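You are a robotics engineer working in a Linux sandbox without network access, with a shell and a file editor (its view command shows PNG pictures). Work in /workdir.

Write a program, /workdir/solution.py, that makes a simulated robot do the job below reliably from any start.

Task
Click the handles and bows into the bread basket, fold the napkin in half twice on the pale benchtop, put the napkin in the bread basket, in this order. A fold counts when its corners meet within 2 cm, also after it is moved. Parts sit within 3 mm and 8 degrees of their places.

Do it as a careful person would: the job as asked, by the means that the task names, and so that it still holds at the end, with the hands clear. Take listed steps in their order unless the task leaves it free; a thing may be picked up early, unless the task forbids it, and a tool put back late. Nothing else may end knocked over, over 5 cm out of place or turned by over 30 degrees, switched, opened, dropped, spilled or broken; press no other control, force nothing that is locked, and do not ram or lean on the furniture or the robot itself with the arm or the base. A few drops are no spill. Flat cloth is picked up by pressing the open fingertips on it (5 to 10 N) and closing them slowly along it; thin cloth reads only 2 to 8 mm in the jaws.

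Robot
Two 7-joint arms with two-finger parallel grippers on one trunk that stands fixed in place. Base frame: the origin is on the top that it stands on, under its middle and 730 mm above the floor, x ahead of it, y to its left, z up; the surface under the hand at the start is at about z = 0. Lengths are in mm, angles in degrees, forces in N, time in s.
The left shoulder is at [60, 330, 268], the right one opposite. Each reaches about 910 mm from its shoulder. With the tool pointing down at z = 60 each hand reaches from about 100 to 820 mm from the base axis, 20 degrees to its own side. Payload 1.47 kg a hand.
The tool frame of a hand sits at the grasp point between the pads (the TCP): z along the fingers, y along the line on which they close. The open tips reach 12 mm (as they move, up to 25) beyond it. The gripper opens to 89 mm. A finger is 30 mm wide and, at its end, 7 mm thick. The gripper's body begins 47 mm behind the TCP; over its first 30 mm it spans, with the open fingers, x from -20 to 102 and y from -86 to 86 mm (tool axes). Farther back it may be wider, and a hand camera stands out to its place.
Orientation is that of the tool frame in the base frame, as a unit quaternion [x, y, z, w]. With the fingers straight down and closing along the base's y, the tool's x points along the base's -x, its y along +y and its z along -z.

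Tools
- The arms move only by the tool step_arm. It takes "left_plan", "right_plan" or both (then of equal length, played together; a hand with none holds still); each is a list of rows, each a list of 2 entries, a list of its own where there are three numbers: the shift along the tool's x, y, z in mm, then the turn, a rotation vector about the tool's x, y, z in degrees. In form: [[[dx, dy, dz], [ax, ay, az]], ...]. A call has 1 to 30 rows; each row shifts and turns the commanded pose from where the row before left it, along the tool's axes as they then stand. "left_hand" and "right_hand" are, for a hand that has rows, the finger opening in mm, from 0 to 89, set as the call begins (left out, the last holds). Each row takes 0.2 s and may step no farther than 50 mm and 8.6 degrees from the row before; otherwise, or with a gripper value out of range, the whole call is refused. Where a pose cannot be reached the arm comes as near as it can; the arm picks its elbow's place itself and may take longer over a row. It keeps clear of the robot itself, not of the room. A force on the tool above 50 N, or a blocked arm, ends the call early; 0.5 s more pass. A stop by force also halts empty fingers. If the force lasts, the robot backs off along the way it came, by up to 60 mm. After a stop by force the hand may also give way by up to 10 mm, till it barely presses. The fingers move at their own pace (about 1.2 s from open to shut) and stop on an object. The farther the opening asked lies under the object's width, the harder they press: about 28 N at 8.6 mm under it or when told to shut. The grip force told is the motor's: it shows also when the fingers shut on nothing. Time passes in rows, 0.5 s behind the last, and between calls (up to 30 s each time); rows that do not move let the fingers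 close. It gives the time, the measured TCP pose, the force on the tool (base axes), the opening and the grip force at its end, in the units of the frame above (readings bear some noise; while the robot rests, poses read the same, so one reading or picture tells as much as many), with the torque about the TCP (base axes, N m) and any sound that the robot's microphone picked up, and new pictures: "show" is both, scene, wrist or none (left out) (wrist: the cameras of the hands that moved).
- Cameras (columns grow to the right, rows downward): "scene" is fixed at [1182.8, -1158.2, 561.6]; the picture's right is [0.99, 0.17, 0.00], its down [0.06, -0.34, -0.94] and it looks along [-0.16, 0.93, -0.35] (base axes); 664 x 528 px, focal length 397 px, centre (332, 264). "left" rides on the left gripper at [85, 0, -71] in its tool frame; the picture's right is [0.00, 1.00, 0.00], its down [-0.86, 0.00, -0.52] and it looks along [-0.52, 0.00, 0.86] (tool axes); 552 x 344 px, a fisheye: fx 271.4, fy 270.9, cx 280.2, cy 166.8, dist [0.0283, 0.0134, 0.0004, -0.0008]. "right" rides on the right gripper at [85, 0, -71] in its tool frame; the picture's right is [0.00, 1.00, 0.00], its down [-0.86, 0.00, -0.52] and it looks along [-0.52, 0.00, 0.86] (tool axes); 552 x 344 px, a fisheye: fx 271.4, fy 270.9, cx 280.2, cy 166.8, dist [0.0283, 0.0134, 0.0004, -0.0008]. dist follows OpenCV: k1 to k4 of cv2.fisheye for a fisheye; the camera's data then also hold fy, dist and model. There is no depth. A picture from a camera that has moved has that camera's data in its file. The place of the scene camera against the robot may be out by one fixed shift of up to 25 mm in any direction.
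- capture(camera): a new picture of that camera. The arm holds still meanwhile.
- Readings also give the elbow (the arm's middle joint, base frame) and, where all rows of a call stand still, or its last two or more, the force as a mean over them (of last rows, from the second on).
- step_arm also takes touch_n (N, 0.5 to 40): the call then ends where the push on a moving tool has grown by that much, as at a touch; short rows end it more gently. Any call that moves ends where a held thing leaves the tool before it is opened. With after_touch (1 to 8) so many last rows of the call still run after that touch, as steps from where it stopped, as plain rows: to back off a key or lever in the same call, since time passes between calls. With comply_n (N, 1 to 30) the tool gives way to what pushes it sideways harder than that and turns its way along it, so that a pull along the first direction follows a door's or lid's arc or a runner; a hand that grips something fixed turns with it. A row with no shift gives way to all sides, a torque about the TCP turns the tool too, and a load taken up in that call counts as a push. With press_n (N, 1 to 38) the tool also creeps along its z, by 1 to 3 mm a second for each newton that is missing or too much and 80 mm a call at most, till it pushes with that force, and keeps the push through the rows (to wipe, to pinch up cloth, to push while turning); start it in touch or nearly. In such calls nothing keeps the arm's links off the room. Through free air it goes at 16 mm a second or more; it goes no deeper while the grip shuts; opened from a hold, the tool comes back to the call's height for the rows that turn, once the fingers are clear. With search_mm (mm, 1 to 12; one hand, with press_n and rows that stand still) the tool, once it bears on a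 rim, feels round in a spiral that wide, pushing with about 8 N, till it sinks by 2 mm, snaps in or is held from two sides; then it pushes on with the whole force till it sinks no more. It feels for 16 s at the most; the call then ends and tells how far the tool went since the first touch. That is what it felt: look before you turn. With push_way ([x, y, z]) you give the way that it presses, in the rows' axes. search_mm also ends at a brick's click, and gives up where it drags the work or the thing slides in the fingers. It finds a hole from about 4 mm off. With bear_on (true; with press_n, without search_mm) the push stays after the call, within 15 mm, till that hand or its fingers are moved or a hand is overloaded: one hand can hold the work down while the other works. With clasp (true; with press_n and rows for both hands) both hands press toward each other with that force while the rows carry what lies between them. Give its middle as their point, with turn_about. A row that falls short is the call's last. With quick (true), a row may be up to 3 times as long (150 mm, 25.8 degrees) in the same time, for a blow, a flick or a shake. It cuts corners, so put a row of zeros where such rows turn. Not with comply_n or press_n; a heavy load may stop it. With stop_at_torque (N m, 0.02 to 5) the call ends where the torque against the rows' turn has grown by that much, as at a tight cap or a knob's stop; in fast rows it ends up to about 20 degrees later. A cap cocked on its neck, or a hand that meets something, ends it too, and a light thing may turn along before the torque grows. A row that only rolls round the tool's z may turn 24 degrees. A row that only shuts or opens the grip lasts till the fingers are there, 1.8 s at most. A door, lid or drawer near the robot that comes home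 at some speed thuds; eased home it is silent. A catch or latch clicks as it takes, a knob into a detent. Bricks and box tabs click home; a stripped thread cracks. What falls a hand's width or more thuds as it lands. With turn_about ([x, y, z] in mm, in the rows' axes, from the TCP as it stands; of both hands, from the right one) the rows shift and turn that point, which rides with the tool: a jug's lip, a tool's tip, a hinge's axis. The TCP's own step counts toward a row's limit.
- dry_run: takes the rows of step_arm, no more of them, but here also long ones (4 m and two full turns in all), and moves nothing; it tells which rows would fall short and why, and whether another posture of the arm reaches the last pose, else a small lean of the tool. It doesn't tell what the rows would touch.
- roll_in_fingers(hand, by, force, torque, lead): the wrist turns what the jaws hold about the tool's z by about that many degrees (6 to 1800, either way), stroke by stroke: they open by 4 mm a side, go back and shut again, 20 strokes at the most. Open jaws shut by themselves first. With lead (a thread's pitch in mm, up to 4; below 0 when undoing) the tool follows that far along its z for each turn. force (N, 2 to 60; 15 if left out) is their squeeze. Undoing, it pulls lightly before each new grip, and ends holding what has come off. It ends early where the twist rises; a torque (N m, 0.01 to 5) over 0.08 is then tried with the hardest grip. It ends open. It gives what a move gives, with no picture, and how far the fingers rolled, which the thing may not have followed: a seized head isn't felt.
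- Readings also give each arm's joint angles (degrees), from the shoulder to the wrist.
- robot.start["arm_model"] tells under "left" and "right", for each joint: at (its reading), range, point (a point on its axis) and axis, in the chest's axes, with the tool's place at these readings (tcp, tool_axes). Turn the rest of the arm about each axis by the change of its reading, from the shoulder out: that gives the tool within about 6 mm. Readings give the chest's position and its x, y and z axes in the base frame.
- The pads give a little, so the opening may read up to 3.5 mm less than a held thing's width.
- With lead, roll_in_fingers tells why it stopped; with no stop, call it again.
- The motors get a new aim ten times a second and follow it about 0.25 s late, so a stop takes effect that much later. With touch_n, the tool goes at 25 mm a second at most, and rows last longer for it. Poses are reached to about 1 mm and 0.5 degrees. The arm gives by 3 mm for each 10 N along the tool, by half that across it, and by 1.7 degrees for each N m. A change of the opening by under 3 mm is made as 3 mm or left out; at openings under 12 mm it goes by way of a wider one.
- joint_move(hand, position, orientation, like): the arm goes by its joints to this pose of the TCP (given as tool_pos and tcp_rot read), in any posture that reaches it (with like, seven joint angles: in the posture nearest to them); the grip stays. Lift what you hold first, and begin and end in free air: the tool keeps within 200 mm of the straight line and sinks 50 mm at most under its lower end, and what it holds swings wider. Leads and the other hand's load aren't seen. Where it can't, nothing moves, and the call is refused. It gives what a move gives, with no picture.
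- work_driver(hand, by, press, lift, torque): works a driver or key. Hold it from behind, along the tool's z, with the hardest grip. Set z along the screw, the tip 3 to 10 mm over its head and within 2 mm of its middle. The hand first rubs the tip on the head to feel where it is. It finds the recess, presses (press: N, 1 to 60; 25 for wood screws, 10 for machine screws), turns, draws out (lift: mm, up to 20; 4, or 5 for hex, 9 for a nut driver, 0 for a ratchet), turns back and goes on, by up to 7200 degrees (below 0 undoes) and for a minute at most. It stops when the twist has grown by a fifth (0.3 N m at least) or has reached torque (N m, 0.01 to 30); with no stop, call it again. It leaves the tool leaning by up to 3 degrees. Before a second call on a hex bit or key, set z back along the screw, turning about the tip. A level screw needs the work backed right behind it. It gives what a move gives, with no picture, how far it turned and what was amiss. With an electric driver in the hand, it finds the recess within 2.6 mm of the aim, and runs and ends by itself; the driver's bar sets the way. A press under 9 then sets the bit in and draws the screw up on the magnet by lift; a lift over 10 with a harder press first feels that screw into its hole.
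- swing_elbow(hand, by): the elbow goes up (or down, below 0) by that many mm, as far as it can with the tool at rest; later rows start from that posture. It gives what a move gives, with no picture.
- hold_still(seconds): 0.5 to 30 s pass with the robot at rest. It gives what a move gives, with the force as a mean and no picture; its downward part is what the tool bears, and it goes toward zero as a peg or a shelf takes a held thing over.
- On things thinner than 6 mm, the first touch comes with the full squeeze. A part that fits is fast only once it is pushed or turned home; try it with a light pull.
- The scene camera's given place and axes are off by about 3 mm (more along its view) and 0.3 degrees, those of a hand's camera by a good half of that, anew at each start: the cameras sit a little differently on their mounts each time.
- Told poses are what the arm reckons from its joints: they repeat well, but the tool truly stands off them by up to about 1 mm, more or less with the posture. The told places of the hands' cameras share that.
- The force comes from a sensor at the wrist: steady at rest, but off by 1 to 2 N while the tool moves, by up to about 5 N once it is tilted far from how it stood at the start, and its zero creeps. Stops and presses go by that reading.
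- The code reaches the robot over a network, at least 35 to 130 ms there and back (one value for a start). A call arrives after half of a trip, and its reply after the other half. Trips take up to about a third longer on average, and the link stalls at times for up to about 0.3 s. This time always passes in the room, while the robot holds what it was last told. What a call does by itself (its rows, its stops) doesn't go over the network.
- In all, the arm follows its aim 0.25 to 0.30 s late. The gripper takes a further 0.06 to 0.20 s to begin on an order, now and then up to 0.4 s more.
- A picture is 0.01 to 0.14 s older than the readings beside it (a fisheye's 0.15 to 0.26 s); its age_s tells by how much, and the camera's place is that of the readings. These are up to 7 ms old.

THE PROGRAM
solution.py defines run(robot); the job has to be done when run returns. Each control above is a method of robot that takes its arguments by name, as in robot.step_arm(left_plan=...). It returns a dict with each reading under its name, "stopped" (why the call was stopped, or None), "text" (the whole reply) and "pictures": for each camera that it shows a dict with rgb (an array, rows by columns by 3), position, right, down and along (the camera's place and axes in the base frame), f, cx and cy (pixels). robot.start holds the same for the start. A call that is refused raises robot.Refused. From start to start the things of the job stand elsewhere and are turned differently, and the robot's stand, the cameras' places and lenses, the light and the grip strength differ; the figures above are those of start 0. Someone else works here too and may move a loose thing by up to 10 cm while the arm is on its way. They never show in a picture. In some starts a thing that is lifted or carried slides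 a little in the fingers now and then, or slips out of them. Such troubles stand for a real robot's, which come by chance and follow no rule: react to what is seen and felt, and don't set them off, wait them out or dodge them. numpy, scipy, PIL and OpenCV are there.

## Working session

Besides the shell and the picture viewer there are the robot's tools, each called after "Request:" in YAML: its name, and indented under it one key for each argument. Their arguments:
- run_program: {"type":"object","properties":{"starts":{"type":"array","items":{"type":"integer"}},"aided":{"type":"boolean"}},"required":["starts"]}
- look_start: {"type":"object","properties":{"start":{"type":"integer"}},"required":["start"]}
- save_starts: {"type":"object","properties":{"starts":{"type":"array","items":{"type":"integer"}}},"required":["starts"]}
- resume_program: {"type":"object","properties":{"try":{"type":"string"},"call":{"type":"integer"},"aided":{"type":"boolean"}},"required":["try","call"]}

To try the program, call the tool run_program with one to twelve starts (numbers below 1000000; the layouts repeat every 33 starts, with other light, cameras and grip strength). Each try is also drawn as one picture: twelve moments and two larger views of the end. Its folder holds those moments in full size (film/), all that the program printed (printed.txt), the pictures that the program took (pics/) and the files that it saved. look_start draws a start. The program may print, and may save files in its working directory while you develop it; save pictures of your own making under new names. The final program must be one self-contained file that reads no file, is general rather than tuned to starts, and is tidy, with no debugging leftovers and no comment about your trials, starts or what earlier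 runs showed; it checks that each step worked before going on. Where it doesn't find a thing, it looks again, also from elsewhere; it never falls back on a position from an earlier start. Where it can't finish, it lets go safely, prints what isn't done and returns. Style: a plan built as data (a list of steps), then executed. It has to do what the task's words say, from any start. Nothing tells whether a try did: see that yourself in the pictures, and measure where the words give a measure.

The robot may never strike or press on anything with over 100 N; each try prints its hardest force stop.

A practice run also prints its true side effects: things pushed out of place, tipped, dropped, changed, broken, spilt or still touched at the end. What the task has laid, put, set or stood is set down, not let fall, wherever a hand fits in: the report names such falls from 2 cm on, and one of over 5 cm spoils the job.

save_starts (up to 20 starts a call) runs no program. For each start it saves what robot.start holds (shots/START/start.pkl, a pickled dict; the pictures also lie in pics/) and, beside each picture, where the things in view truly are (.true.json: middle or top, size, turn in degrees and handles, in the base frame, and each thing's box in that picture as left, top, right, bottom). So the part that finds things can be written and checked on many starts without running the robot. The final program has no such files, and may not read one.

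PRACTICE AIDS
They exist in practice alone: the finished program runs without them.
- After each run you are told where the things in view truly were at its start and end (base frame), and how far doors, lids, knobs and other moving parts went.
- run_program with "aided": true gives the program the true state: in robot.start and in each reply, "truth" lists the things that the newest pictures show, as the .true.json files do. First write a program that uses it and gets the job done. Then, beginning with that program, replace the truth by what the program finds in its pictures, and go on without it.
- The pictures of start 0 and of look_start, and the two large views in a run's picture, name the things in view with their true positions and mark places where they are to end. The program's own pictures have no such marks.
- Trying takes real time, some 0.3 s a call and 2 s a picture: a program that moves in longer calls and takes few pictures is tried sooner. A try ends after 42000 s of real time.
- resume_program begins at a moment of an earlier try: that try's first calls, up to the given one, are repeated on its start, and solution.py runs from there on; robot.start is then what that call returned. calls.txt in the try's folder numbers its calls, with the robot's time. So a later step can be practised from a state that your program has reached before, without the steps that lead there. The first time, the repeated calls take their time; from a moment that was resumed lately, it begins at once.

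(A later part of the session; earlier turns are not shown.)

```bash
cd /workdir && cat src/k_parts.py
```

```text
# ---------------------------------------------------------------- handling the handles and bows

MOST_LEAN = 63            # of the hand
MOST_SKEW = 4.5           # of a bow against the rim
SIDE_GRIP = Pose(np.array([0, 18, 12]), pointing(-90, 40))      # the hand, in the frame of a part that it takes up from its side
TIP_FACE = np.array([(x, y, tip_depth(0)) for x in range(-15, 16) for y in range(-7, 8)])      # of the shut fingers
SPOTS = np.mgrid[-14:14.1:0.5, -10:10.1:0.5].reshape(2, -1).T   # where holes may be, along and across the rim, against their seen place


def lying(kind, p, yaw, roll):
    """The pose of a part that lies on the bench."""
    R = turn([0, 0, yaw]) @ turn([roll, 0, 0])
    return Pose(at_height(p, 1.5 - (kind.shape @ R[2]).min()), R)


def both_ways(pose):
    """A part's pose and the one that looks the same."""
    return [pose, turned(pose, [0, 0, 180])]


def sinkage(grip, pose):
    """How much too low the hand is at a pose to keep off the bench, open or shut on a part."""
    points = np.vstack([hand_points(grip.opening), hand_points(grip.width)])
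    return (np.where(points[:, 2] > 0, 0.5, 10) - pose.to_base(points)[:, 2]).max()


def awkwardness(grip, pose, boxes, spare=1.2):
    """The cost of the hand's lean at a pose; endless where it has no room to spare, open or shut on a part."""
    lean = tilt(-pose.R[:, 2])
    if lean > MOST_LEAN or sinkage(grip, pose) > 0 or min(room(pose, opening, boxes) for opening in (grip.opening, grip.width)) < spare:
        return np.inf
    return (lean / 35) ** 2


def put_pose(grip, held, target, boxes, spare=1.2):
    """The cost and the pose with which a hand brings a part to a target, or as close above it as the bench lets it."""
    pose = target.carrying(held.inverse())
    drop = max(0, sinkage(grip, pose) + 0.1)
    pose = pose.shifted(drop * UP)
    return (drop / 5) ** 2 + awkwardness(grip, pose, boxes, spare) if drop < 14 else np.inf, pose


def grip_poses(grip, part):
    """The poses in which a hand can close on a part, with costs that rise as less of it lies squarely on the pads."""
    frames = [(part.R @ R, cost) for R, cost in grip.turns]
    first = frames[0][0]
    line = first[:, 0]
    askew = [(at_height(line, 0), FIRM)] + [(turn([0, 0, angle]) @ line, FIRM + 2) for angle in (20, -20)]
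    frames += [(bending(line, other) @ first, cost) for other, cost in askew if len(grip.turns) == 1 and unit(other) @ line < 0.99]
    tips = hand_points(grip.width)[:30]
    for (frame, more), flip, roll in itertools.product(frames, (0, 180), range(-grip.most_roll, grip.most_roll + 1, 10)):
        R = frame @ turn([0, 0, flip]) @ turn([roll, 0, 0]) @ pointing(90)
        across, _, along = (grip.face @ part.R.T @ R).T
        for aside, back in grip.holds if tilt(-R[:, 2]) < MOST_LEAN else ():
            share = np.mean((np.abs(across + aside) < 14) & (along < back - 1))
            pose = Pose(part.to_base(grip.point) - R @ [aside, 0, tip_depth(grip.width) - back], R)
            if share > 0.25 and part.to_own(pose.to_base(tips))[:, 2].max() < grip.under:
                yield more + 2 / share - 2 + (aside / 13) ** 4, pose


class PartsWork:
    """Takes the handles and bows to their seats and clicks them in."""

    def __init__(self, scene):
        self.scene, self.rig = scene, scene.rig
        self.arm = self.kind = self.grip = None      # the hand that holds a part, and how
        self.held = None                             # the part's pose in its tool frame
        self.firm = False                            # whether that grip is meant for the seat
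        self.laid = []                               # where a part was last let go
        self.standing = []                           # the pose of a handle that stands loosely at its seat
        self.failed = []                             # the arms and poses with which a move went wrong or was in vain
        self.misses = 0                              # of handles in the rack
        self.slants = []                             # of the present part against the fingers, each time that it was laid down again

    # ---- planning

    def strain(self, arm, pose, back=UP):
        """The cost of coming up to a pose; it is higher where that has gone wrong before."""
        start = pose.shifted(20 * back)
        failures = sum(one is arm and norm(other.p - pose.p) < 20 and norm(turn_of(other.R.T @ pose.R)) < 15 for one, other in self.failed)
        return arm.strain(start.lifted_to(LOW_TRAVEL_Z), start, pose) + 4 * failures if failures < 2 else np.inf

    def ways(self, grip, part, seat):
        """The costs of taking a part to its seat, or to some place on the bench; with the hand's poses on the way."""
        seated = [(0, target, self.rig.boxes) for target in both_ways(self.scene.basket.carrying(seat.place))]
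        laid = [(8 + cost, target, ()) for roll, cost in seat.kind.rests.items() for target in both_ways(lying(seat.kind, part.p, 0, roll))]
        best = {}
        for cost, pose in cheapest(grip_poses(grip, part)):
            held = pose.inverse().carrying(part)
            lean = awkwardness(grip, pose, self.rig.boxes) + sum(6 * (abs(slant - tilt(held.R[:, 2])) < 6) for slant in self.slants)
            for more, target, boxes in seated * int(cost < FIRM) + laid if np.isfinite(lean) else ():
                key = pose.R.tobytes(), target.R.tobytes(), bool(boxes)
                if tilt(-target.R @ held.R[2]) < MOST_LEAN and cost + lean + more < best.get(key, [np.inf])[0]:
                    putting, put = put_pose(grip, held, target, boxes)
                    option = cost + lean + more + putting, [pose, put] if boxes else [pose]
                    best[key] = min(best.get(key, option), option, key=lambda option: option[0])
        return best.values()

    def plan(self, part, seat):
        """The cost of the next move of a part, and how it is held, by which arm and at which poses."""
        def with_arms(poses):
            return [(sum(map(self.strain, (arm, arm), poses, (-poses[0].R[:, 2], UP))), (arm, poses)) for arm in self.rig.arms]

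        self.scene.mark(without=part)
        for more, grip in zip(itertools.count(0, 50), seat.kind.grips):
            for cost, (arm, poses) in best_first(self.ways(grip, part, seat), with_arms):
                return cost + more, grip, arm, poses
        return np.inf, None, None, None

    def put_pose(self, target, swings=(0,)):
        """The cost and the pose with which the hand brings the held part to a target."""
        rough = [put_pose(self.grip, self.held, swung(pose, angle), self.rig.boxes, spare=0.2) for pose in both_ways(target) for angle in swings]
        return next(best_first(rough, lambda pose: [(self.strain(self.arm, pose), pose)]), (np.inf, None))

    def seat_pose(self, seat):
        """Of a handle that is held by a foot, only that foot goes to its hole; the other one passes beside the rim."""
        swings = (16, -16) if self.grip is BY_FOOT else (0,)
        return self.put_pose(self.scene.basket.carrying(seat.place).shifted(2 * UP), swings)[1] if self.firm else None

    def fingertip_poses(self, p, yaw):
        """The arms and poses with which the lowest part of the shut fingertips can be set on a point, the handiest first."""
        options = []
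        for arm, quarter in itertools.product(self.rig.arms, range(4)):
            R = arm.easiest(p + 25 * UP, yaw + 90 * quarter).R
            pose = Pose(p - np.average(TIP_FACE @ R.T, 0, np.exp(-2 * TIP_FACE @ R[2])), R)
            if room(pose, 0, self.rig.boxes) > 3:
                options.append((self.strain(arm, pose) + tilt(-R[:, 2]) / 3, arm, pose))
        return [option for _, *option in cheapest(options)]

    def free_spots(self, *arms):
        """A few free places on the bench, well in from its edges, that suit some arms."""
        own = np.array([(u, depth, 0) for u in range(-440, 441, 40) for depth in range(130, 380, 40)])
        spots = self.rig.bench.to_base(own)
        free = np.min([box.distance(spots) for box in self.rig.boxes], 0)
        costs = sum((apart(spots, arm.base) / 100 - 4.7) ** 2 for arm in arms)
        costs += sum(np.maximum(0, 380 - apart(spots, arm.base)) / 30 for arm in self.rig.arms) ** 2
        costs += (np.maximum(0, 130 - free) / 30) ** 2 + (np.maximum(0, 220 - own[:, 1]) / 50) ** 2
        chosen = []
        for spot in spots[np.argsort(costs + 1000 * (free < 55))]:
            if len(chosen) < 4 and all(apart(spot, other) > 90 for other in chosen):
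                chosen.append(spot)
        return chosen

    def stages(self, seat):
        """Yields places, with the hand's poses, at which to lay the held part so that it can best go on to its seat."""
        kind, goals = seat.kind, both_ways(self.scene.basket.carrying(seat.place))
        taker = min(self.rig.arms, key=lambda arm: min(self.strain(arm, goal.carrying(SIDE_GRIP)) for goal in goals))

        def with_rests(place):
            return [(more + cost, (place[0], pose)) for roll, more in kind.rests.items()
                    for cost, pose in [self.put_pose(lying(kind, *place, roll))]]

        places = itertools.product(self.free_spots(self.arm, taker), range(0, 360, 30))
        rough = [(min(30, self.strain(taker, pose) + awkwardness(BY_LOOPS, pose, self.rig.boxes)), place)
                 for place in places for pose in [lying(kind, *place, 90).carrying(SIDE_GRIP).shifted(12 * UP)]]
        return (option for _, option in best_first(rough, with_rests))

    # ---- moves

    def approach(self, arm, pose, back, beyond=0, **options):
        """Comes up to a pose against the way of back, feeling its way; gives how far short it stopped."""
        rig = self.rig
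        start = pose.shifted(20 * back)
        if not rig.try_travel(arm, start, pose):
            self.failed += [(arm, pose)] * 2
            raise Setback(f"the {arm.name} arm can't get there")
        rig.reach(arm, start.lifted_to(max(start.p[2] + 10, 115)), **options)
        if not rig.glide(arm, start, stride=5, touch_n=6):
            rig.reach(arm, start)
            rig.glide(arm, pose.shifted(-beyond * back), stride=3, touch_n=3)
        return (arm.pose.p - pose.p) @ back

    def take(self, parts, seat, wider=0):
        """Takes up the part that is easiest to get at, and gives its pose."""
        rig, kind = self.rig, seat.kind
        plans = cheapest((*self.plan(part, seat), part) for part in parts)
        if not parts:
            raise Setback(f"the {kind.name} is not where it was")
        if not plans:
            self.draw_free(parts[0], kind)
            raise Setback(f"no hand gets at the {kind.name}")
        _, grip, arm, (pose, *onward), part = plans[0]
        self.failed.append((arm, pose))
        if self.approach(arm, pose, -pose.R[:, 2], opening=grip.opening + wider) > 4:
            raise Setback(f"the fingers met something on their way to the {kind.name}")
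        rig.wait(arm, 1, opening=0)
        self.arm, self.kind, self.grip, self.held, self.firm = arm, kind, grip, arm.pose.inverse().carrying(part), bool(onward)
        if not self.holds():
            self.release()
            raise Setback(f"the fingers missed the {kind.name}")
        self.failed.pop()
        arm.hang = 50 * (kind is HANDLE)
        rig.glide(arm, arm.pose.shifted(20 * UP), stride=5)
        rig.rise(arm)
        return part

    def draw_free(self, part, kind):
        """Draws a part that lies too close to something into the open, under the shut fingertips."""
        rig, top = self.rig, part.to_base(kind.grips[0].point) + 8 * UP
        walls = [box for box in rig.boxes if box.pose.p[2] + box.half[2] > part.p[2]]

        def freedom(shift):
            way_there = top + np.outer((0.3, 0.6, 1), shift)
            return np.min([box.distance(way_there) for box in walls], 0).clip(None, 70).sum() - apart(top + shift, goal) / 3

        for arm, pose in self.fingertip_poses(top, self.scene.yaw)[:1] if top[2] < RIM_Z else ():
            goal = self.free_spots(arm)[0]
            shift = max((45 * way(yaw) for yaw in range(0, 360, 15)), key=freedom)
            if self.approach(arm, pose, UP, beyond=12, opening=0) < 15:
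                rig.glide(arm, arm.pose.shifted(shift), stride=3, press_n=4)
                self.laid = [part.p + shift / 2]
            rig.rise(arm)

    def holds(self):
        return self.arm is not None and 0.7 * self.grip.width < self.arm.opening < self.grip.width + 5

    def check_held(self):
        if not self.holds():
            self.rig.losses.append(at_height(self.arm.pose.p, 0))
            raise Setback(f"the {self.kind.name} has slipped")

    def check_steady(self):
        self.check_held()
        angle = self.grip is BY_FOOT and swing_of(self.rig.see(self.arm), self.arm.pose.carrying(self.held))
        if angle:
            self.held = swung(self.held, angle)
            raise Setback("the handle has swung in the fingers")

    def measure(self):
        """Looks whether a bow has slid in the fingers; what the camera can tell is the part across its line of sight."""
        self.check_held()
        if self.grip is BY_LOOPS:
            tool, view = self.arm.pose, self.rig.see(self.arm)
            bow = tool.carrying(Pose(self.held.p * [1, 0, 1], self.held.R))
            sight = unit(bow.p - view.eye.p)
            shifts = np.array([0.7 * sight, tool.R[:, 1], 4 * np.cross(sight, tool.R[:, 1])])
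            bow, match = fit_bow([BowSight(view, bow.p, self.arm.opening)], bow, shifts, (2, 2, 2), 300, trust=6)
            self.held = tool.inverse().carrying(bow)
            self.firm &= match > 170

    def release(self):
        arm, opening, rig = self.arm, self.grip.opening, self.rig
        for _ in range(3):
            rig.wait(arm, 2, opening=opening)
            if arm.opening > opening - 4:
                break
        self.arm, arm.hang = None, 0
        rig.glide(arm, arm.pose.shifted(-25 * arm.pose.R[:, 2]), stride=8)
        rig.rise(arm)

    def lay(self, stages=()):
        """Sets what the hand holds down at the first of some places that it gets to, or else anyhow.

        A handle that hangs on the shut fingers is brought down aslant, so that it comes to lie."""
        arm = self.arm
        anyhow = ((spot, turned(arm.easiest(spot + (34 + arm.hang) * UP, heading(spot - arm.base)), [-14, 0, 0])) for spot in self.free_spots(arm))
        for place, pose in itertools.chain(itertools.islice(stages, 4), anyhow):
            with contextlib.suppress(Setback):
                self.approach(arm, pose, UP + 0.7 * at_height(pose.R[:, 1], 0) * (arm.opening <= 2), beyond=4 + arm.hang)
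                break
        else:
            raise Setback(f"there is no place to set the {self.kind.name} down")
        self.laid = [place] if arm.opening > 2 else []
        self.rig.losses += [place] * (arm.opening <= 2)
        self.failed.append((arm, pose))
        self.release()

    def insert(self, seat):
        """Brings the held part over its seat as that stands now, and feels its pegs into the holes."""
        arm, pose = self.arm, self.seat_pose(seat)
        if pose is not None:
            self.scene.find_seat(seat, arm, heading(pose.R[:, 1]) - 90)
            self.measure()
            pose = self.seat_pose(seat)
        if pose is None:
            raise Setback(f"the {arm.name} hand can't bring the {seat.name} to its seat")
        self.failed.append((arm, pose))
        self.rig.snapped = False
        self.feel_in(pose, seat)
        self.failed.pop()

    def feel_in(self, pose, seat):
        """Dabs the pegs on the rim where the holes are likeliest, till they sink in. Close to its hole, a peg's point dips a little."""
        rig, arm, axes = self.rig, self.arm, (self.scene.basket.R @ seat.place.R).T[:2]

        def dab(spot):
            rim = max(heights[-5:])
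            hover = max(rim + 2.5, pose.p[2] + PEG_LENGTH)
            rig.glide(arm, arm.pose.lifted_to(hover), pose.shifted(spot @ axes).lifted_to(hover), stride=10)
            rig.glide(arm, arm.pose.lifted_to(rim - 7), stride=2, touch_n=4)
            self.check_steady()
            if rim - arm.pose.p[2] < 5:
                heights.append(arm.pose.p[2])
            return axes @ (arm.pose.p - pose.p), max(0, rim - arm.pose.p[2])

        self.approach(arm, pose.shifted(6 * axes[0]), UP, beyond=6)      # beside the holes, to feel how high the rim is
        self.check_steady()
        heights, borne = [arm.pose.p[2]], [0]                            # borne: how far across it the rim has been felt
        odds = (1 + norm(2 * SPOTS / seat.kind.doubt) ** 2) ** -2
        for _ in range(seat.kind.dabs if -4 < heights[0] - pose.p[2] < 17 else 0):
            spot = SPOTS[odds.argmax()]
            at, dip = dab(spot)
            off = norm(SPOTS - at)
            if rig.snapped or dip >= 5 and min(borne) - 1.5 < at[1] < max(borne) + 1.5:
                return
            if dip < 5:
                odds *= 0.05 + np.exp(-(dip - 1.6 * np.maximum(0, 1.9 - off)) ** 2 / 0.7)
                odds *= 1 - 0.7 * (np.minimum(off, norm(SPOTS - spot)) < 0.7)
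                borne += [at[1]] * int(dip < 0.7)
            elif dab(at + [5, 0])[1] < 3:
                odds *= 0.002 + np.exp(-off ** 2)
                borne.append(at[1])
            else:                                                        # past the rim's edge
                odds *= 0.002 + (np.sign(at[1]) * (at[1] - SPOTS[:, 1]) > 7)
        self.firm = False
        raise Setback(f"the {seat.name} does not go into its holes")

    def press(self, arm, *pushes):
        """Pushes down till something clicks, giving way sideways so that it can't jam, and eases off again."""
        rig, down, height = self.rig, (-UP @ arm.pose.R).tolist(), arm.pose.p[2]
        for push in pushes:
            if not rig.snapped and arm.pose.p[2] > height - 10:
                rig.wait(arm, 10, press_n=push, comply_n=2, push_way=down)
        rig.wait(arm, 5, press_n=2, comply_n=1, push_way=down)

    def straighten(self, bow):
        """Shuts the fingers on the sides of a bow that stands in its hole, which turns it into line; tells whether a hand could."""
        self.scene.mark(without=bow)
        options = cheapest((awkwardness(BY_SIDES, pose, self.rig.boxes) + self.strain(arm, pose), arm, pose)
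                           for cost, pose in grip_poses(BY_SIDES, bow) if cost < FIRM for arm in self.rig.arms)
        for _, arm, pose in options[:1]:
            if self.approach(arm, pose, -pose.R[:, 2], opening=BY_SIDES.opening) < 4:
                self.rig.wait(arm, 3, opening=BY_SIDES.width - 4)
            self.arm, self.grip = arm, BY_SIDES
            self.release()
        return bool(options)

    def line_up(self, seat):
        """Makes sure that a bow stands straight in its hole, for once clicked it can't be turned; else it counts as loose."""
        scene = self.scene
        for allowed in (2, MOST_SKEW, MOST_SKEW):
            scene.find_basket()
            part = scene.basket.carrying(seat.place)
            skew = min((abs(wrap(heading(bow.R[:, 0]) - heading(part.R[:, 0]), 180)) for bow in scene.look_at_bows(part.p, 200)
                        if norm(bow.p - part.p) < 6 and tilt(bow.R[:, 2]) < 25), default=90)
            if skew < allowed or skew > 35 or not self.straighten(part):
                break
        if skew >= MOST_SKEW:
            scene.filled.remove(seat)
            self.laid = [part.p]
            raise Setback(f"the {seat.name} does not stand in line")

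    def press_home(self, seat):
        """Presses on a part that stands loosely in its seat, with the shut fingertips."""
        scene, rig = self.scene, self.rig
        if seat.kind is TWINE_BOW:
            self.line_up(seat)
        else:
            scene.find_basket()
        part = scene.basket.carrying(seat.place)
        scene.mark(without=part)
        for arm, pose in self.fingertip_poses(part.p + seat.kind.shape[:, 2].max() * UP, heading(part.R[:, 0]))[:1]:
            short = self.approach(arm, pose, UP, beyond=6, opening=0)
            if -4 < short < (2.5 if seat.kind is HANDLE else 8):
                self.press(arm, 22, 38, 38)
            rig.rise(arm)
        if seat.kind is HANDLE and not rig.snapped:
            scene.filled.remove(seat)
            self.leave_standing(part)

    def leave_standing(self, handle):
        self.laid, self.standing = [handle.p], [handle]

    # ---- steps

    def fetch_handle(self, seat):
        scene = self.scene
        if self.standing:
            self.take([self.standing.pop()], seat, wider=40)
            self.laid = []
            return
        if not self.laid:
            scene.find_racked(arms=[self.plan(scene.board.carrying((scene.racked or RACK)[0]), seat)[2] or self.rig.arms[0]])
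        if scene.racked and not self.laid:
            try:
                self.take([scene.board.carrying(scene.racked[0])], seat)
            except Setback:
                self.misses += 1
                if self.misses % 3 == 0:      # what hides its holes is no standing handle
                    scene.rack = [place for place in scene.rack if place is not scene.racked[0]]
                raise
            scene.racked.pop(0)
        else:
            places, racked, self.laid = self.laid + self.rig.losses[:3], scene.racked, []
            scene.racked = list(scene.rack)      # unless it is found elsewhere
            handle = scene.find_fallen_handle(*places)
            scene.racked = racked
            handle = self.take(both_ways(handle), seat)
            self.firm &= lies_flat(handle)      # only then is it seen well enough
            self.rig.losses.clear()

    def fetch_bow(self, seat):
        scene = self.scene
        if not self.laid:
            scene.find_bows(*self.rig.losses[:3])
            self.laid = [min(scene.bows, key=lambda bow: self.plan(bow, seat)[0]).p]
        near = [bow for bow in scene.look_at_bows(self.laid.pop(), 200) if any(bow is loose for loose in scene.bows)]
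        bow = self.take(near, seat)
        scene.bows = [other for other in scene.bows if other is not bow]

    def set_in(self, seat):
        """A part is set down and taken anew till it is held in a grip in which it can go into its seat."""
        for _ in range(5):
            if not self.holds():
                (self.fetch_handle if seat.kind is HANDLE else self.fetch_bow)(seat)
                self.scene.mark()
                self.measure()
            if self.seat_pose(seat) is None:
                self.slants.append(tilt(self.held.R[:, 2]))
                self.lay(self.stages(seat))
                continue
            self.insert(seat)
            self.slants = []
            if self.grip is not BY_FOOT:
                break
            self.leave_standing(self.arm.pose.carrying(self.held).lifted_to(RIM_Z + 2))
            self.release()
        else:
            raise Setback(f"no grip is found for the {seat.name}")
        if self.grip is BY_TOP:
            self.press(self.arm, 25)
        self.release()
        self.scene.filled.append(seat)

    def click_in(self, seat):
        if seat not in self.scene.filled:
            self.set_in(seat)
        if not self.rig.snapped:
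            self.press_home(seat)
        self.scene.mark()

    def check_clicked(self, seat):
        if not self.rig.snapped:
            raise Setback(f"the {seat.name} has not clicked")

    def let_go(self):
        """Sets down whatever is between the fingers, and takes the hands up."""
        if self.arm is not None and (self.arm.opening > 2 or self.kind is HANDLE):      # a handle may hang on a finger
            self.lay()
        self.arm = None
        for arm in self.rig.arms:
            arm.hang = 0
            self.rig.rise(arm)

    def recover(self):
        """Goes on with a part that is still held well; else frees the hand and notes where the part went."""
        if self.holds():
            self.rig.rise(self.arm)
        else:
            self.let_go()
```

```bash
cd /workdir && cat src/a_head.py src/b_geom.py src/c_arm.py
```

```text
"""Clicks the handles and bows into the bread basket, folds the napkin twice and lays it in.

Lengths are in mm, angles in degrees, forces in N; places are in the robot's base frame.
"""
import contextlib
import functools
import itertools
from typing import Callable, NamedTuple

import cv2
import numpy as np
from scipy import cluster, ndimage, optimize
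from scipy.spatial.transform import Rotation

# ---------------------------------------------------------------- geometry

UP = np.array([0.0, 0.0, 1.0])


class Setback(Exception):
    """A try at a step went wrong; the step may be tried again."""


def unit(v):
    v = np.asarray(v, float)
    return v / (np.linalg.norm(v, axis=-1, keepdims=True) + 1e-12)


def norm(v):
    return np.linalg.norm(v, axis=-1)


def way(yaw):
    """The level unit vector of a heading."""
    return np.array([np.cos(np.radians(yaw)), np.sin(np.radians(yaw)), 0.0])


def heading(v):
    return float(np.degrees(np.arctan2(v[1], v[0])))


def wrap(angle, period=360.0):
    return (angle + period / 2) % period - period / 2


def at_height(p, z):
    return np.array([p[0], p[1], z], float)


def apart(a, b):
    """The level distance between points."""
    return norm(np.asarray(a)[..., :2] - np.asarray(b)[..., :2])


def turn(vector):
    """The matrix of a rotation vector in degrees."""
    return cv2.Rodrigues(np.radians(np.asarray(vector, float)))[0]


def turn_of(matrix):
    return Rotation.from_matrix(matrix).as_rotvec(degrees=True)


def bending(one, other):
    """The least turn that takes one direction to another."""
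    return Rotation.align_vectors([other], [one])[0].as_matrix()


def pointing(yaw, lean=0.0):
    """Tool axes with the fingers down, the camera looking toward yaw and the tips leaning that way."""
    return turn([0, 0, yaw]) @ turn([0, 180 - lean, 0])


class Pose(NamedTuple):
    p: np.ndarray
    R: np.ndarray

    def shifted(self, by):
        return Pose(self.p + by, self.R)

    def lifted_to(self, z):
        return Pose(at_height(self.p, z), self.R)

    def to_base(self, points):
        return self.p + np.asarray(points, float) @ self.R.T

    def to_own(self, points):
        return (np.asarray(points, float) - self.p) @ self.R

    def carrying(self, other):
        """The pose, in the base frame, of what has the pose other in this frame."""
        return Pose(self.to_base(other.p), self.R @ other.R)

    def inverse(self):
        return Pose(-self.p @ self.R, self.R.T)


def level(p, yaw):
    return Pose(np.asarray(p, float), turn([0, 0, yaw]))


def turned(pose, vector):
    """The pose turned about its own axes."""
    return Pose(pose.p, pose.R @ turn(vector))


def tilt(vector):
    """The angle between a unit vector and the upright."""
    return float(np.degrees(np.arccos(np.clip(vector[2], -1, 1))))


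def cheapest(options):
    """Options, given with their costs, in the order of these; without those of endless cost."""
    return sorted((option for option in options if np.isfinite(option[0])), key=lambda option: option[0])


def best_first(rough, refine):
    """Yields what refine makes of rough options, with the costs, cheapest first, refining no more than is needed."""
    rough, ready = cheapest(rough), []
    while rough or ready:
        if rough and (not ready or rough[0][0] + 2 < ready[0][0]):
            cost, option = rough.pop(0)
            ready = cheapest(ready + [(cost + more, refined) for more, refined in refine(option)])
        else:
            yield ready.pop(0)


# ---------------------------------------------------------------- arms

STILL = [[0, 0, 0], [0, 0, 0]]
WIDE = 89                 # the full opening
EMPTY = 0.6               # jaws that read less hold nothing
WRIST = 247               # from the TCP back to the wrist's last bend
TRAVEL_Z = 190            # height of the TCP above which nothing on the bench is in the way
LOW_TRAVEL_Z = 150        # the same where the arm can't get that high
BENCH_DEPTH = 800
WALL_GAP = 90             # what joints keep from the wall behind the bench
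CLUTTER = 560, 360        # the depth from which, and the height up to which, they keep off what stands along that wall
SIGHT = 18                # how far the middle of a hand's clear view leans from the fingers' way
PARK_YAW = {"left": -15, "right": 200}      # from the bench's length
DETOURS = [(0, 0), (25, 0), (-25, 0), (0, -20), (50, 0), (-50, 0)]      # of the first two joints, where the straight way isn't free
POST = np.array([[0, 0, 30, 55], [0, 0, 100, 55]] + [[-0.27 * z, 0, 100 + z, 45] for z in range(75, 500, 75)])
HAND = np.array([[0, 0, -110, 42], [0, 45, -65, 25], [0, -45, -65, 25], [78, 0, -80, 38], [0, 0, 0, 25]])


def between(*poses):
    """The poses with others put in between, so that no step is long."""
    steps = [poses[0]]
    for a, b in zip(poses, poses[1:]):
        spin = turn_of(a.R.T @ b.R)
        count = int(max(norm(b.p - a.p) / 130, norm(spin) / 50)) + 1
        steps += [Pose(a.p + (b.p - a.p) * i / count, a.R @ turn(spin * i / count)) for i in range(1, count)] + [b]
    return steps


def gap(balls, others):
    """The least room between two sets of balls, given as rows of x, y, z and radius."""
    return (norm(balls[:, None, :3] - others[:, :3]) - balls[:, None, 3] - others[:, 3]).min()


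def cylinder(radius, *heights):
    return np.array([radius * way(angle) + z * UP for angle in range(0, 360, 30) for z in heights])


def in_a_row(*shifts):
    return [(shift, 0) for shift in shifts]


def tip_depth(opening):
    """How far the fingertips reach beyond the TCP."""
    return float(np.interp(opening, [0, 15, 30, 45, 55, 70, 89], [24.6, 25.4, 25, 23.7, 22.1, 18.9, 12.6]))


@functools.cache
def hand_points(opening):
    """Points on the hand's outside in the tool frame, from the fingertips back to the wrist."""
    half, tip = opening / 2, tip_depth(opening)
    edge = [(15, half, tip), (15, half + 7.5, tip), (15, half + 7.5, tip - 8), (15, half + 8, tip - 16), (15, half + 9, tip - 26),
            (15, half + 12, tip - 37), (15, half + 19, tip - 46), (15, half + 28, tip - 58),
            (20, 56 + opening / 3, -47), (20, 25, -47), (20, 56 + opening / 3, -80)]
    fingers = [(x * a, y * b, z) for x, y, z in edge for a in (-1, -0.5, 0, 0.5, 1) for b in (-1, 1)]
    camera = [(x, y, z) for x in (45, 60, 75, 90, 102) for y in (-22, 0, 22) for z in (-47, -90)]
    return np.vstack([fingers, camera, cylinder(42, -100, -125, -150, -175, -200)])


class Box(NamedTuple):
    pose: Pose
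    half: tuple

    def distance(self, points):
        beyond = np.abs(self.pose.to_own(points)) - self.half
        return norm(np.maximum(beyond, 0)) + np.minimum(beyond.max(-1), 0)


def room(pose, opening, boxes):
    """How far the hand keeps from some boxes."""
    points = pose.to_base(hand_points(opening))
    return min((box.distance(points).min() for box in boxes if apart(box.pose.p, pose.p) < 400), default=np.inf)


class Arm:
    """The readings and the kinematics of one arm."""

    def __init__(self, rig, name, model, chest):
        self.rig, self.name, self.side = rig, name, 1 if name == "left" else -1
        self.parked = self.stays = False      # stays: it holds something where it is while the other arm works
        self.hang = 0                         # how far what it holds reaches below the fingertips
        self.mount = level([0, 0, 0], 0)      # where its camera truly sits, in the camera's told frame
        self.rest, self.limits = np.radians(model["at"]), np.radians(model["range"])
        self.points, self.axes = chest.to_base(model["point"]), unit(model["axis"]) @ chest.R.T
        self.tool = chest.carrying(Pose(model["tcp"], Rotation.from_matrix(np.transpose(model["tool_axes"])).as_matrix()))
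        self.base, self.sense = at_height(self.points[0], 0), np.sign(self.axes[0, 2])

    def read(self, what):
        return self.rig.reply[f"{self.name}_{what}"]

    @property
    def pose(self):
        return Pose(np.array(self.read("tool_pos")), Rotation.from_quat(self.read("tcp_rot")).as_matrix())

    @property
    def opening(self):
        return self.read("opening")

    @property
    def joints(self):
        return np.radians(self.read("joint angles"))

    @property
    def force(self):
        return np.array(self.rig.reply.get(f"{self.name}_mean force") or self.read("ft_force"))

    def chain(self, q):
        """The tool's pose and the joints' points and axes at these joint angles (radians)."""
        R, t, points, axes = np.eye(3), np.zeros(3), np.empty((7, 3)), np.empty((7, 3))
        for i, vector in enumerate(self.axes * (q - self.rest)[:, None]):
            points[i], axes[i] = R @ self.points[i] + t, R @ self.axes[i]
            R = R @ cv2.Rodrigues(vector)[0]
            t = points[i] - R @ self.points[i]
        return Pose(t, R).carrying(self.tool), points, axes

    def balls(self, q):
        """Balls that stand for the arm, from its foot to its hand."""
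        tool, points, _ = self.chain(q)
        shoulder, elbow, wrist = points[1], points[3], points[4]
        centres = [self.base + 40 * UP, self.base + 150 * UP, shoulder, (shoulder + elbow) / 2, elbow,
                   (2 * elbow + wrist) / 3, (elbow + 2 * wrist) / 3, wrist, points[6], *tool.to_base(HAND[:, :3])]
        return np.c_[centres, [78, 78, 100, 125, 110, 55, 55, 55, 55, *HAND[:, 3]]]

    def solve(self, pose, q):
        """The joint angles that lead from q to a pose; None where it is out of reach that way."""
        low, high = self.limits[:, 0] + 0.1, self.limits[:, 1] - 0.1
        low[3] = 0.72
        for _ in range(20):
            tool, points, axes = self.chain(q)
            error = np.r_[pose.p - tool.p, 200 * cv2.Rodrigues(pose.R @ tool.R.T)[0].ravel()]
            if np.abs(error).max() < 1:
                return q
            ease = np.array([1, 1, 0.3, 1, 1, 1, 1])
            for _ in range(2):
                J = np.vstack([np.cross(axes, tool.p - points).T, 200 * axes.T]) * ease
                step = ease * (J.T @ np.linalg.solve(J @ J.T + 100 * np.eye(6), error))
                ease = ease * ~((q <= low) & (step < 0) | (q >= high) & (step > 0))
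            q = np.clip(q + step / max(1, np.abs(step).max() / 0.6), low, high)
        return None

    def seeds(self, pose):
        """Rough postures for a pose, elbow up: the wrist as usual and, close by, turned over."""
        wrist = pose.p - WRIST * pose.R[:, 2] - self.base
        roll = heading(wrist) - heading(pose.R[:, 1]) - 90
        yield np.radians([self.sense * heading(wrist), 5, 0, 105, 0, 65, self.sense * wrap(roll)])
        for side in (1, -1) if norm(wrist[:2]) < 300 else ():
            yield np.radians([self.sense * heading(wrist), -20, 0, 150, 160 * side, -50,
                              self.sense * wrap(roll + 180) + 15 * side])

    def posture(self, *poses):
        """The strain of going through these poses in the easiest posture, and the joint angles at each."""
        best = np.inf, None
        for q in self.seeds(poses[0]):
            path, stops, least = [], [], 50
            for pose in between(*poses):
                q = self.solve(pose, q)
                least = min(least, -np.inf if q is None else self.rig.leeway(self, q))
                if least < 0:
                    break
                path.append(q)
                stops += [q] * any(pose is given for given in poses)
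            else:
                _, lift, swivel, elbow, twist, wrist, roll = np.degrees(path).T
                strain = ((np.minimum(0, lift + 45) / 15) ** 2 + (swivel / 50) ** 2 + ((elbow - 100) / 52) ** 4 + (twist / 100) ** 2
                          + (np.maximum(0, 35 - abs(wrist)) / 15) ** 2 + (roll / 135) ** 4).max() + ((50 - least) / 13) ** 2
                strain += self.rig.flip_cost * (wrist[0] < 0)
                if strain < best[0]:
                    best = strain, stops
        return best

    def strain(self, *poses):
        return self.posture(*poses)[0]

    def above(self, *poses):
        """The pose in free air from which the hand comes down to these poses."""
        overs = [poses[0].lifted_to(max(poses[0].p[2], z)) for z in (TRAVEL_Z + self.hang, TRAVEL_Z, LOW_TRAVEL_Z)]
        return next((over for over in overs if np.isfinite(self.strain(over, *poses))), overs[-1])

    def easiest(self, p, yaw):
        """The pose at a place with the tips leant outward or inward as far as eases the arm."""
        across = np.cross(unit(at_height(p, 0) - self.base), UP)
        poses = {lean: Pose(p, turn(lean * across) @ pointing(yaw)) for lean in (0, 14, 28, 42, -14, -28)}
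        return poses[min(poses, key=lambda lean: self.strain(poses[lean]) + (lean / 25) ** 2)]


class Rig:
    """Moves the two arms and keeps the newest readings."""

    def __init__(self, robot):
        self.robot, self.reply, self.bench = robot, robot.start, None
        self.boxes, self.snapped = [], False      # what stands on the bench; whether a click has been heard
        self.looks, self.vain_looks = [], []      # the targets and headings of this try's looks, and of those of failed tries
        self.flip_cost = 0                        # of turning a wrist over, which takes room from the other hand
        self.losses = []                          # the places under the hands when things left them, the latest first
        chest = Pose(np.array(robot.start["chest position"]), np.transpose(robot.start["chest axes"]))
        self.arms = [Arm(self, name, robot.start["arm_model"][name], chest) for name in ("left", "right")]

    def other(self, arm):
        return self.arms[1 - self.arms.index(arm)]

    def call(self, control, **args):
        try:
            self.reply = getattr(self.robot, control)(**args)
        except self.robot.Refused as refusal:
            raise Setback(f"{control} was refused: {refusal}") from None
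        self.snapped |= "heard: snap" in self.reply["text"]
        if "left the tool" in str(self.reply["stopped"]):
            self.losses[:0] = [at_height(arm.pose.p, 0) for arm in self.arms if not arm.parked]
        return self.reply

    def clearance(self, arm, q):
        """How far a posture keeps from the other arm as that stands."""
        other = self.other(arm)
        return gap(arm.balls(q)[2:], other.balls(other.joints)[2:])

    def leeway(self, arm, q):
        """How far a posture keeps from the other arm's foot; below zero also where it would touch anything else."""
        balls = arm.balls(q)
        _, depth, z = self.bench.to_own(balls[4:, :3]).T
        if depth.max() > BENCH_DEPTH - WALL_GAP or ((depth > CLUTTER[0]) & (z < CLUTTER[1])).any():
            return -1
        low = balls[4:9][balls[4:9, 2] - balls[4:9, 3] < 110]
        if len(low) and min([(low[:, 2] - low[:, 3]).min()] + [(box.distance(low[:, :3]) - low[:, 3]).min() for box in self.boxes]) < 15:
            return -1
        other = self.other(arm)
        if other.stays and self.clearance(arm, q) < 10:
            return -1
        if gap(balls[4:], POST) < 0 or gap(balls[7:], balls[:3]) < -10:
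            return -1
        return gap(balls[4:], balls[:3] + np.r_[other.base - arm.base, 0])

    def strain(self, paths):
        """The strain of taking one arm or both along their poses, in step."""
        total, shapes = 0, []
        for arm, poses in paths.items():
            strain, stops = arm.posture(*poses)
            if stops is None:
                return np.inf
            total += strain
            shapes.append([arm.balls(q) for q in stops])
        least = min(map(gap, *shapes)) if len(shapes) == 2 else np.inf
        return total + (max(0, 25 - least) / 15) ** 2 if least > -5 else np.inf

    def rows(self, paths, stride, swing):
        """The rows that take each arm along its poses, all arms in step."""
        plans = {arm: [] for arm in paths}
        now = {arm: arm.pose for arm in paths}
        for goals in zip(*paths.values()):
            legs = {arm: (goal.p - now[arm].p, turn_of(now[arm].R.T @ goal.R)) for arm, goal in zip(paths, goals)}
            count = max(int(max(norm(shift) / stride, norm(spin) / swing)) + 1 for shift, spin in legs.values())
            for (arm, (shift, spin)), goal in zip(legs.items(), goals):
                for i in range(count):
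                    own = shift @ now[arm].R @ turn(spin * i / count)
                    plans[arm].append([(own / count).tolist(), (spin / count).tolist()])
                now[arm] = goal
        return plans

    def play(self, plans, opening=None, **options):
        """Runs rows; tells why they were stopped, if they were."""
        for first in range(0, max(map(len, plans.values())), 30):
            args = {f"{arm.name}_plan": rows[first:first + 30] for arm, rows in plans.items()}
            if opening is not None:
                args.update({f"{arm.name}_hand": float(opening) for arm in plans})
            for arm in plans:
                arm.parked = False
            if self.call("step_arm", **args, **options)["stopped"]:
                break
        return self.reply["stopped"]

    def glide_all(self, paths, stride=35, swing=8, **options):
        plans = self.rows(paths, stride, swing)
        return self.play({arm: rows + [STILL] for arm, rows in plans.items()}, **options)

    def glide(self, arm, *poses, **options):
        return self.glide_all({arm: poses}, **options)

    def reach(self, arm, *poses, **options):
        """Glides through free air and makes sure that the tool arrives."""
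        stopped = self.glide(arm, *poses, **options)
        if not stopped and norm(arm.pose.p - poses[-1].p) > 1.2:
            stopped = self.glide(arm, poses[-1])
        if stopped or norm(arm.pose.p - poses[-1].p) > 5:
            raise Setback(f"the {arm.name} hand did not get to its place: {stopped or 'out of reach'}")

    def wait(self, arm, rows=1, **options):
        return self.play({arm: [STILL] * rows}, **options)

    def can_glide(self, paths):
        plans = self.rows(paths, 4000, 360)
        text = self.robot.dry_run(**{f"{arm.name}_plan": rows for arm, rows in plans.items()})["text"]
        return "fall short" not in text

    def rise(self, arm):
        """Takes the hand straight up, clear of all that stands on the bench."""
        if arm.pose.p[2] < LOW_TRAVEL_Z - 5:
            self.glide(arm, arm.above(arm.pose))

    def swing_to(self, arm, pose, *onward):
        """Goes by the joints to a pose in free air, in a posture that suits the onward poses too."""
        stops = arm.posture(pose, *onward)[1]
        if stops is None or self.clearance(arm, stops[0]) < min(-10, self.clearance(arm, arm.joints)):
            raise Setback(f"the {arm.name} hand can't reach {pose.p.round()}")
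        self.rise(arm)
        arm.parked = False
        if arm.opening > EMPTY and arm.read("gripper_force") > 5:
            self.swing_in(arm, stops[0])
        for _ in range(6):
            if self.swing(arm, pose, stops[0]) or not any(self.swing(arm, arm.chain(q)[0], q) for q in self.stopovers(arm, stops[0])):
                break
        if norm(arm.pose.p - pose.p) > 10:
            raise Setback(f"the {arm.name} arm finds no way to {pose.p.round()}")

    def swing(self, arm, pose, q):
        """One move by the joints; tells whether the way was free and the robot took it on."""
        if min(self.clearance(arm, step) for step in np.linspace(arm.joints, q, 12)[1:]) < min(-10, self.clearance(arm, arm.joints)):
            return False
        try:
            self.call("joint_move", hand=arm.name, position=pose.p.tolist(),
                      orientation=Rotation.from_matrix(pose.R).as_quat().tolist(), like=np.degrees(q).tolist())
        except Setback:
            return False
        if self.reply["stopped"]:
            raise Setback(f"the {arm.name} arm was held up: {self.reply['stopped']}")
        return True

    def swing_in(self, arm, goal):
        """Goes part of the way to a goal inside the arc that leads there, so that nothing is carried along the bench's edge."""
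        q = min(np.linspace(arm.joints, goal, 9)[2:-2], key=lambda q: self.bench.to_own(arm.chain(q)[0].p)[1])
        tool = arm.chain(q)[0]
        for short in np.array([220, 180, 140]) - self.bench.to_own(tool.p)[1]:
            pose = tool.shifted(short * self.bench.R[:, 1])
            stop = arm.solve(pose, q) if short > 40 and apart(tool.p, arm.pose.p) > 60 else None
            if stop is not None and self.leeway(arm, stop) > 20 and self.swing(arm, pose, stop):
                return

    def stopovers(self, arm, goal):
        """Yields postures, safe to go to, on the way to a goal; first those from which the rest of the way is free too."""
        start = arm.joints
        least = min(0, self.clearance(arm, start), self.clearance(arm, goal) - 1)

        def free(a, b):
            return np.abs(b - a).max() > 0.2 and all(self.leeway(arm, q) > 0 and arm.chain(q)[0].p[2] > LOW_TRAVEL_Z - 10
                                                     and self.clearance(arm, q) > least for q in np.linspace(a, b, 9)[1:])

        partway = [start + share * (goal - start) * np.isin(range(7), joints)
                   for joints, share in itertools.product(([5], [4, 6], [0, 1, 2, 3], range(7)), (1, 0.5))]
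        aside = [q + np.radians(np.pad(detour, (0, 5))) for detour in DETOURS for q in partway]
        yield from (q for q in aside if free(start, q) and free(q, goal))
        yield from (q for q in partway if free(start, q))

    def park(self, arm):
        """Swings the arm out along the bench, away from the work."""
        if not arm.parked and not arm.stays:
            yaw = heading(self.bench.R[:, 0]) + PARK_YAW[arm.name]
            pose = Pose(arm.base + 590 * way(yaw) + 280 * UP, pointing(yaw + 180))
            try:
                self.swing_to(arm, pose)
            except Setback:
                self.draw_apart()
                self.swing_to(arm, pose)
            arm.parked = True

    def draw_apart(self):
        """Glides each free hand a little way up and off the other arm."""
        for arm in self.arms:
            poses = [arm.pose.shifted(130 * way(yaw) + 50 * UP) for yaw in range(0, 360, 45)]
            ends = [(pose, arm.solve(pose, arm.joints)) for pose in poses if not arm.stays and not arm.parked]
            for _, pose in cheapest((-self.clearance(arm, q), pose) for pose, q in ends if q is not None and self.leeway(arm, q) > 0)[:1]:
                self.rise(arm)
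                self.glide(arm, pose.lifted_to(max(pose.p[2], arm.pose.p[2])))

    def travel(self, arm, *poses):
        """Brings the hand over the first of some poses, at a height where it touches nothing."""
        self.park(self.other(arm))
        self.swing_to(arm, arm.above(*poses), *poses)

    def try_travel(self, arm, *poses, onward=()):
        """Travels, if the arm can and then also gets through the poses; tells whether it did."""
        try:
            self.park(self.other(arm))
            stays, self.other(arm).stays = self.other(arm).stays, False
            try:
                self.swing_to(arm, arm.above(*poses), *poses, *onward)
            finally:
                self.other(arm).stays = stays
        except Setback:
            return False
        return self.can_glide({arm: poses})

    def begin_try(self, again):
        """After a setback, things are looked at from other sides than before."""
        self.looks, self.vain_looks = [], (self.vain_looks + self.looks) * again

    def see(self, arm):
        return View(self.robot.capture(camera=arm.name)["pictures"][arm.name], arm.opening, arm.mount)

    def look(self, target, distance, shifts=((0, 0),), arms=None, yaws=range(0, 360, 30)):
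        """Views of a target from the easiest pose, with the camera shifted sideways and ahead by each of some amounts."""
        options = []
        for arm, yaw, slant in itertools.product(arms or self.arms, yaws, (0, 15, 30, 45)):
            R = pointing(yaw, slant - SIGHT)
            eye = target + distance * (np.cos(np.radians(slant)) * UP - np.sin(np.radians(slant)) * way(yaw))
            poses = [Pose(eye - R @ CAMERA.p + aside * R[:, 1] + ahead * way(yaw), R) for aside, ahead in shifts]
            if min(room(pose, 0, self.boxes) for pose in poses) < 20:
                continue
            moving = 0.3 * (arm.parked and not self.other(arm).parked) + norm(turn_of(arm.pose.R.T @ R)) / 600
            stale = sum(apart(p, target) < 40 and abs(wrap(yaw - tried)) < 50 for p, tried in self.vain_looks)
            options.append((arm.strain(*poses) + (slant / 22) ** 2 + moving + 3 * stale, arm, yaw, poses))
        for _, arm, yaw, poses in cheapest(options)[:6]:
            with contextlib.suppress(Setback):
                self.travel(arm, *poses)
                self.looks.append((target, yaw))
                views = []
                for pose in poses:
                    self.reach(arm, pose, opening=0)
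                    views.append(self.see(arm))
                return views
        raise Setback(f"no hand can look at {target.round()}")
```

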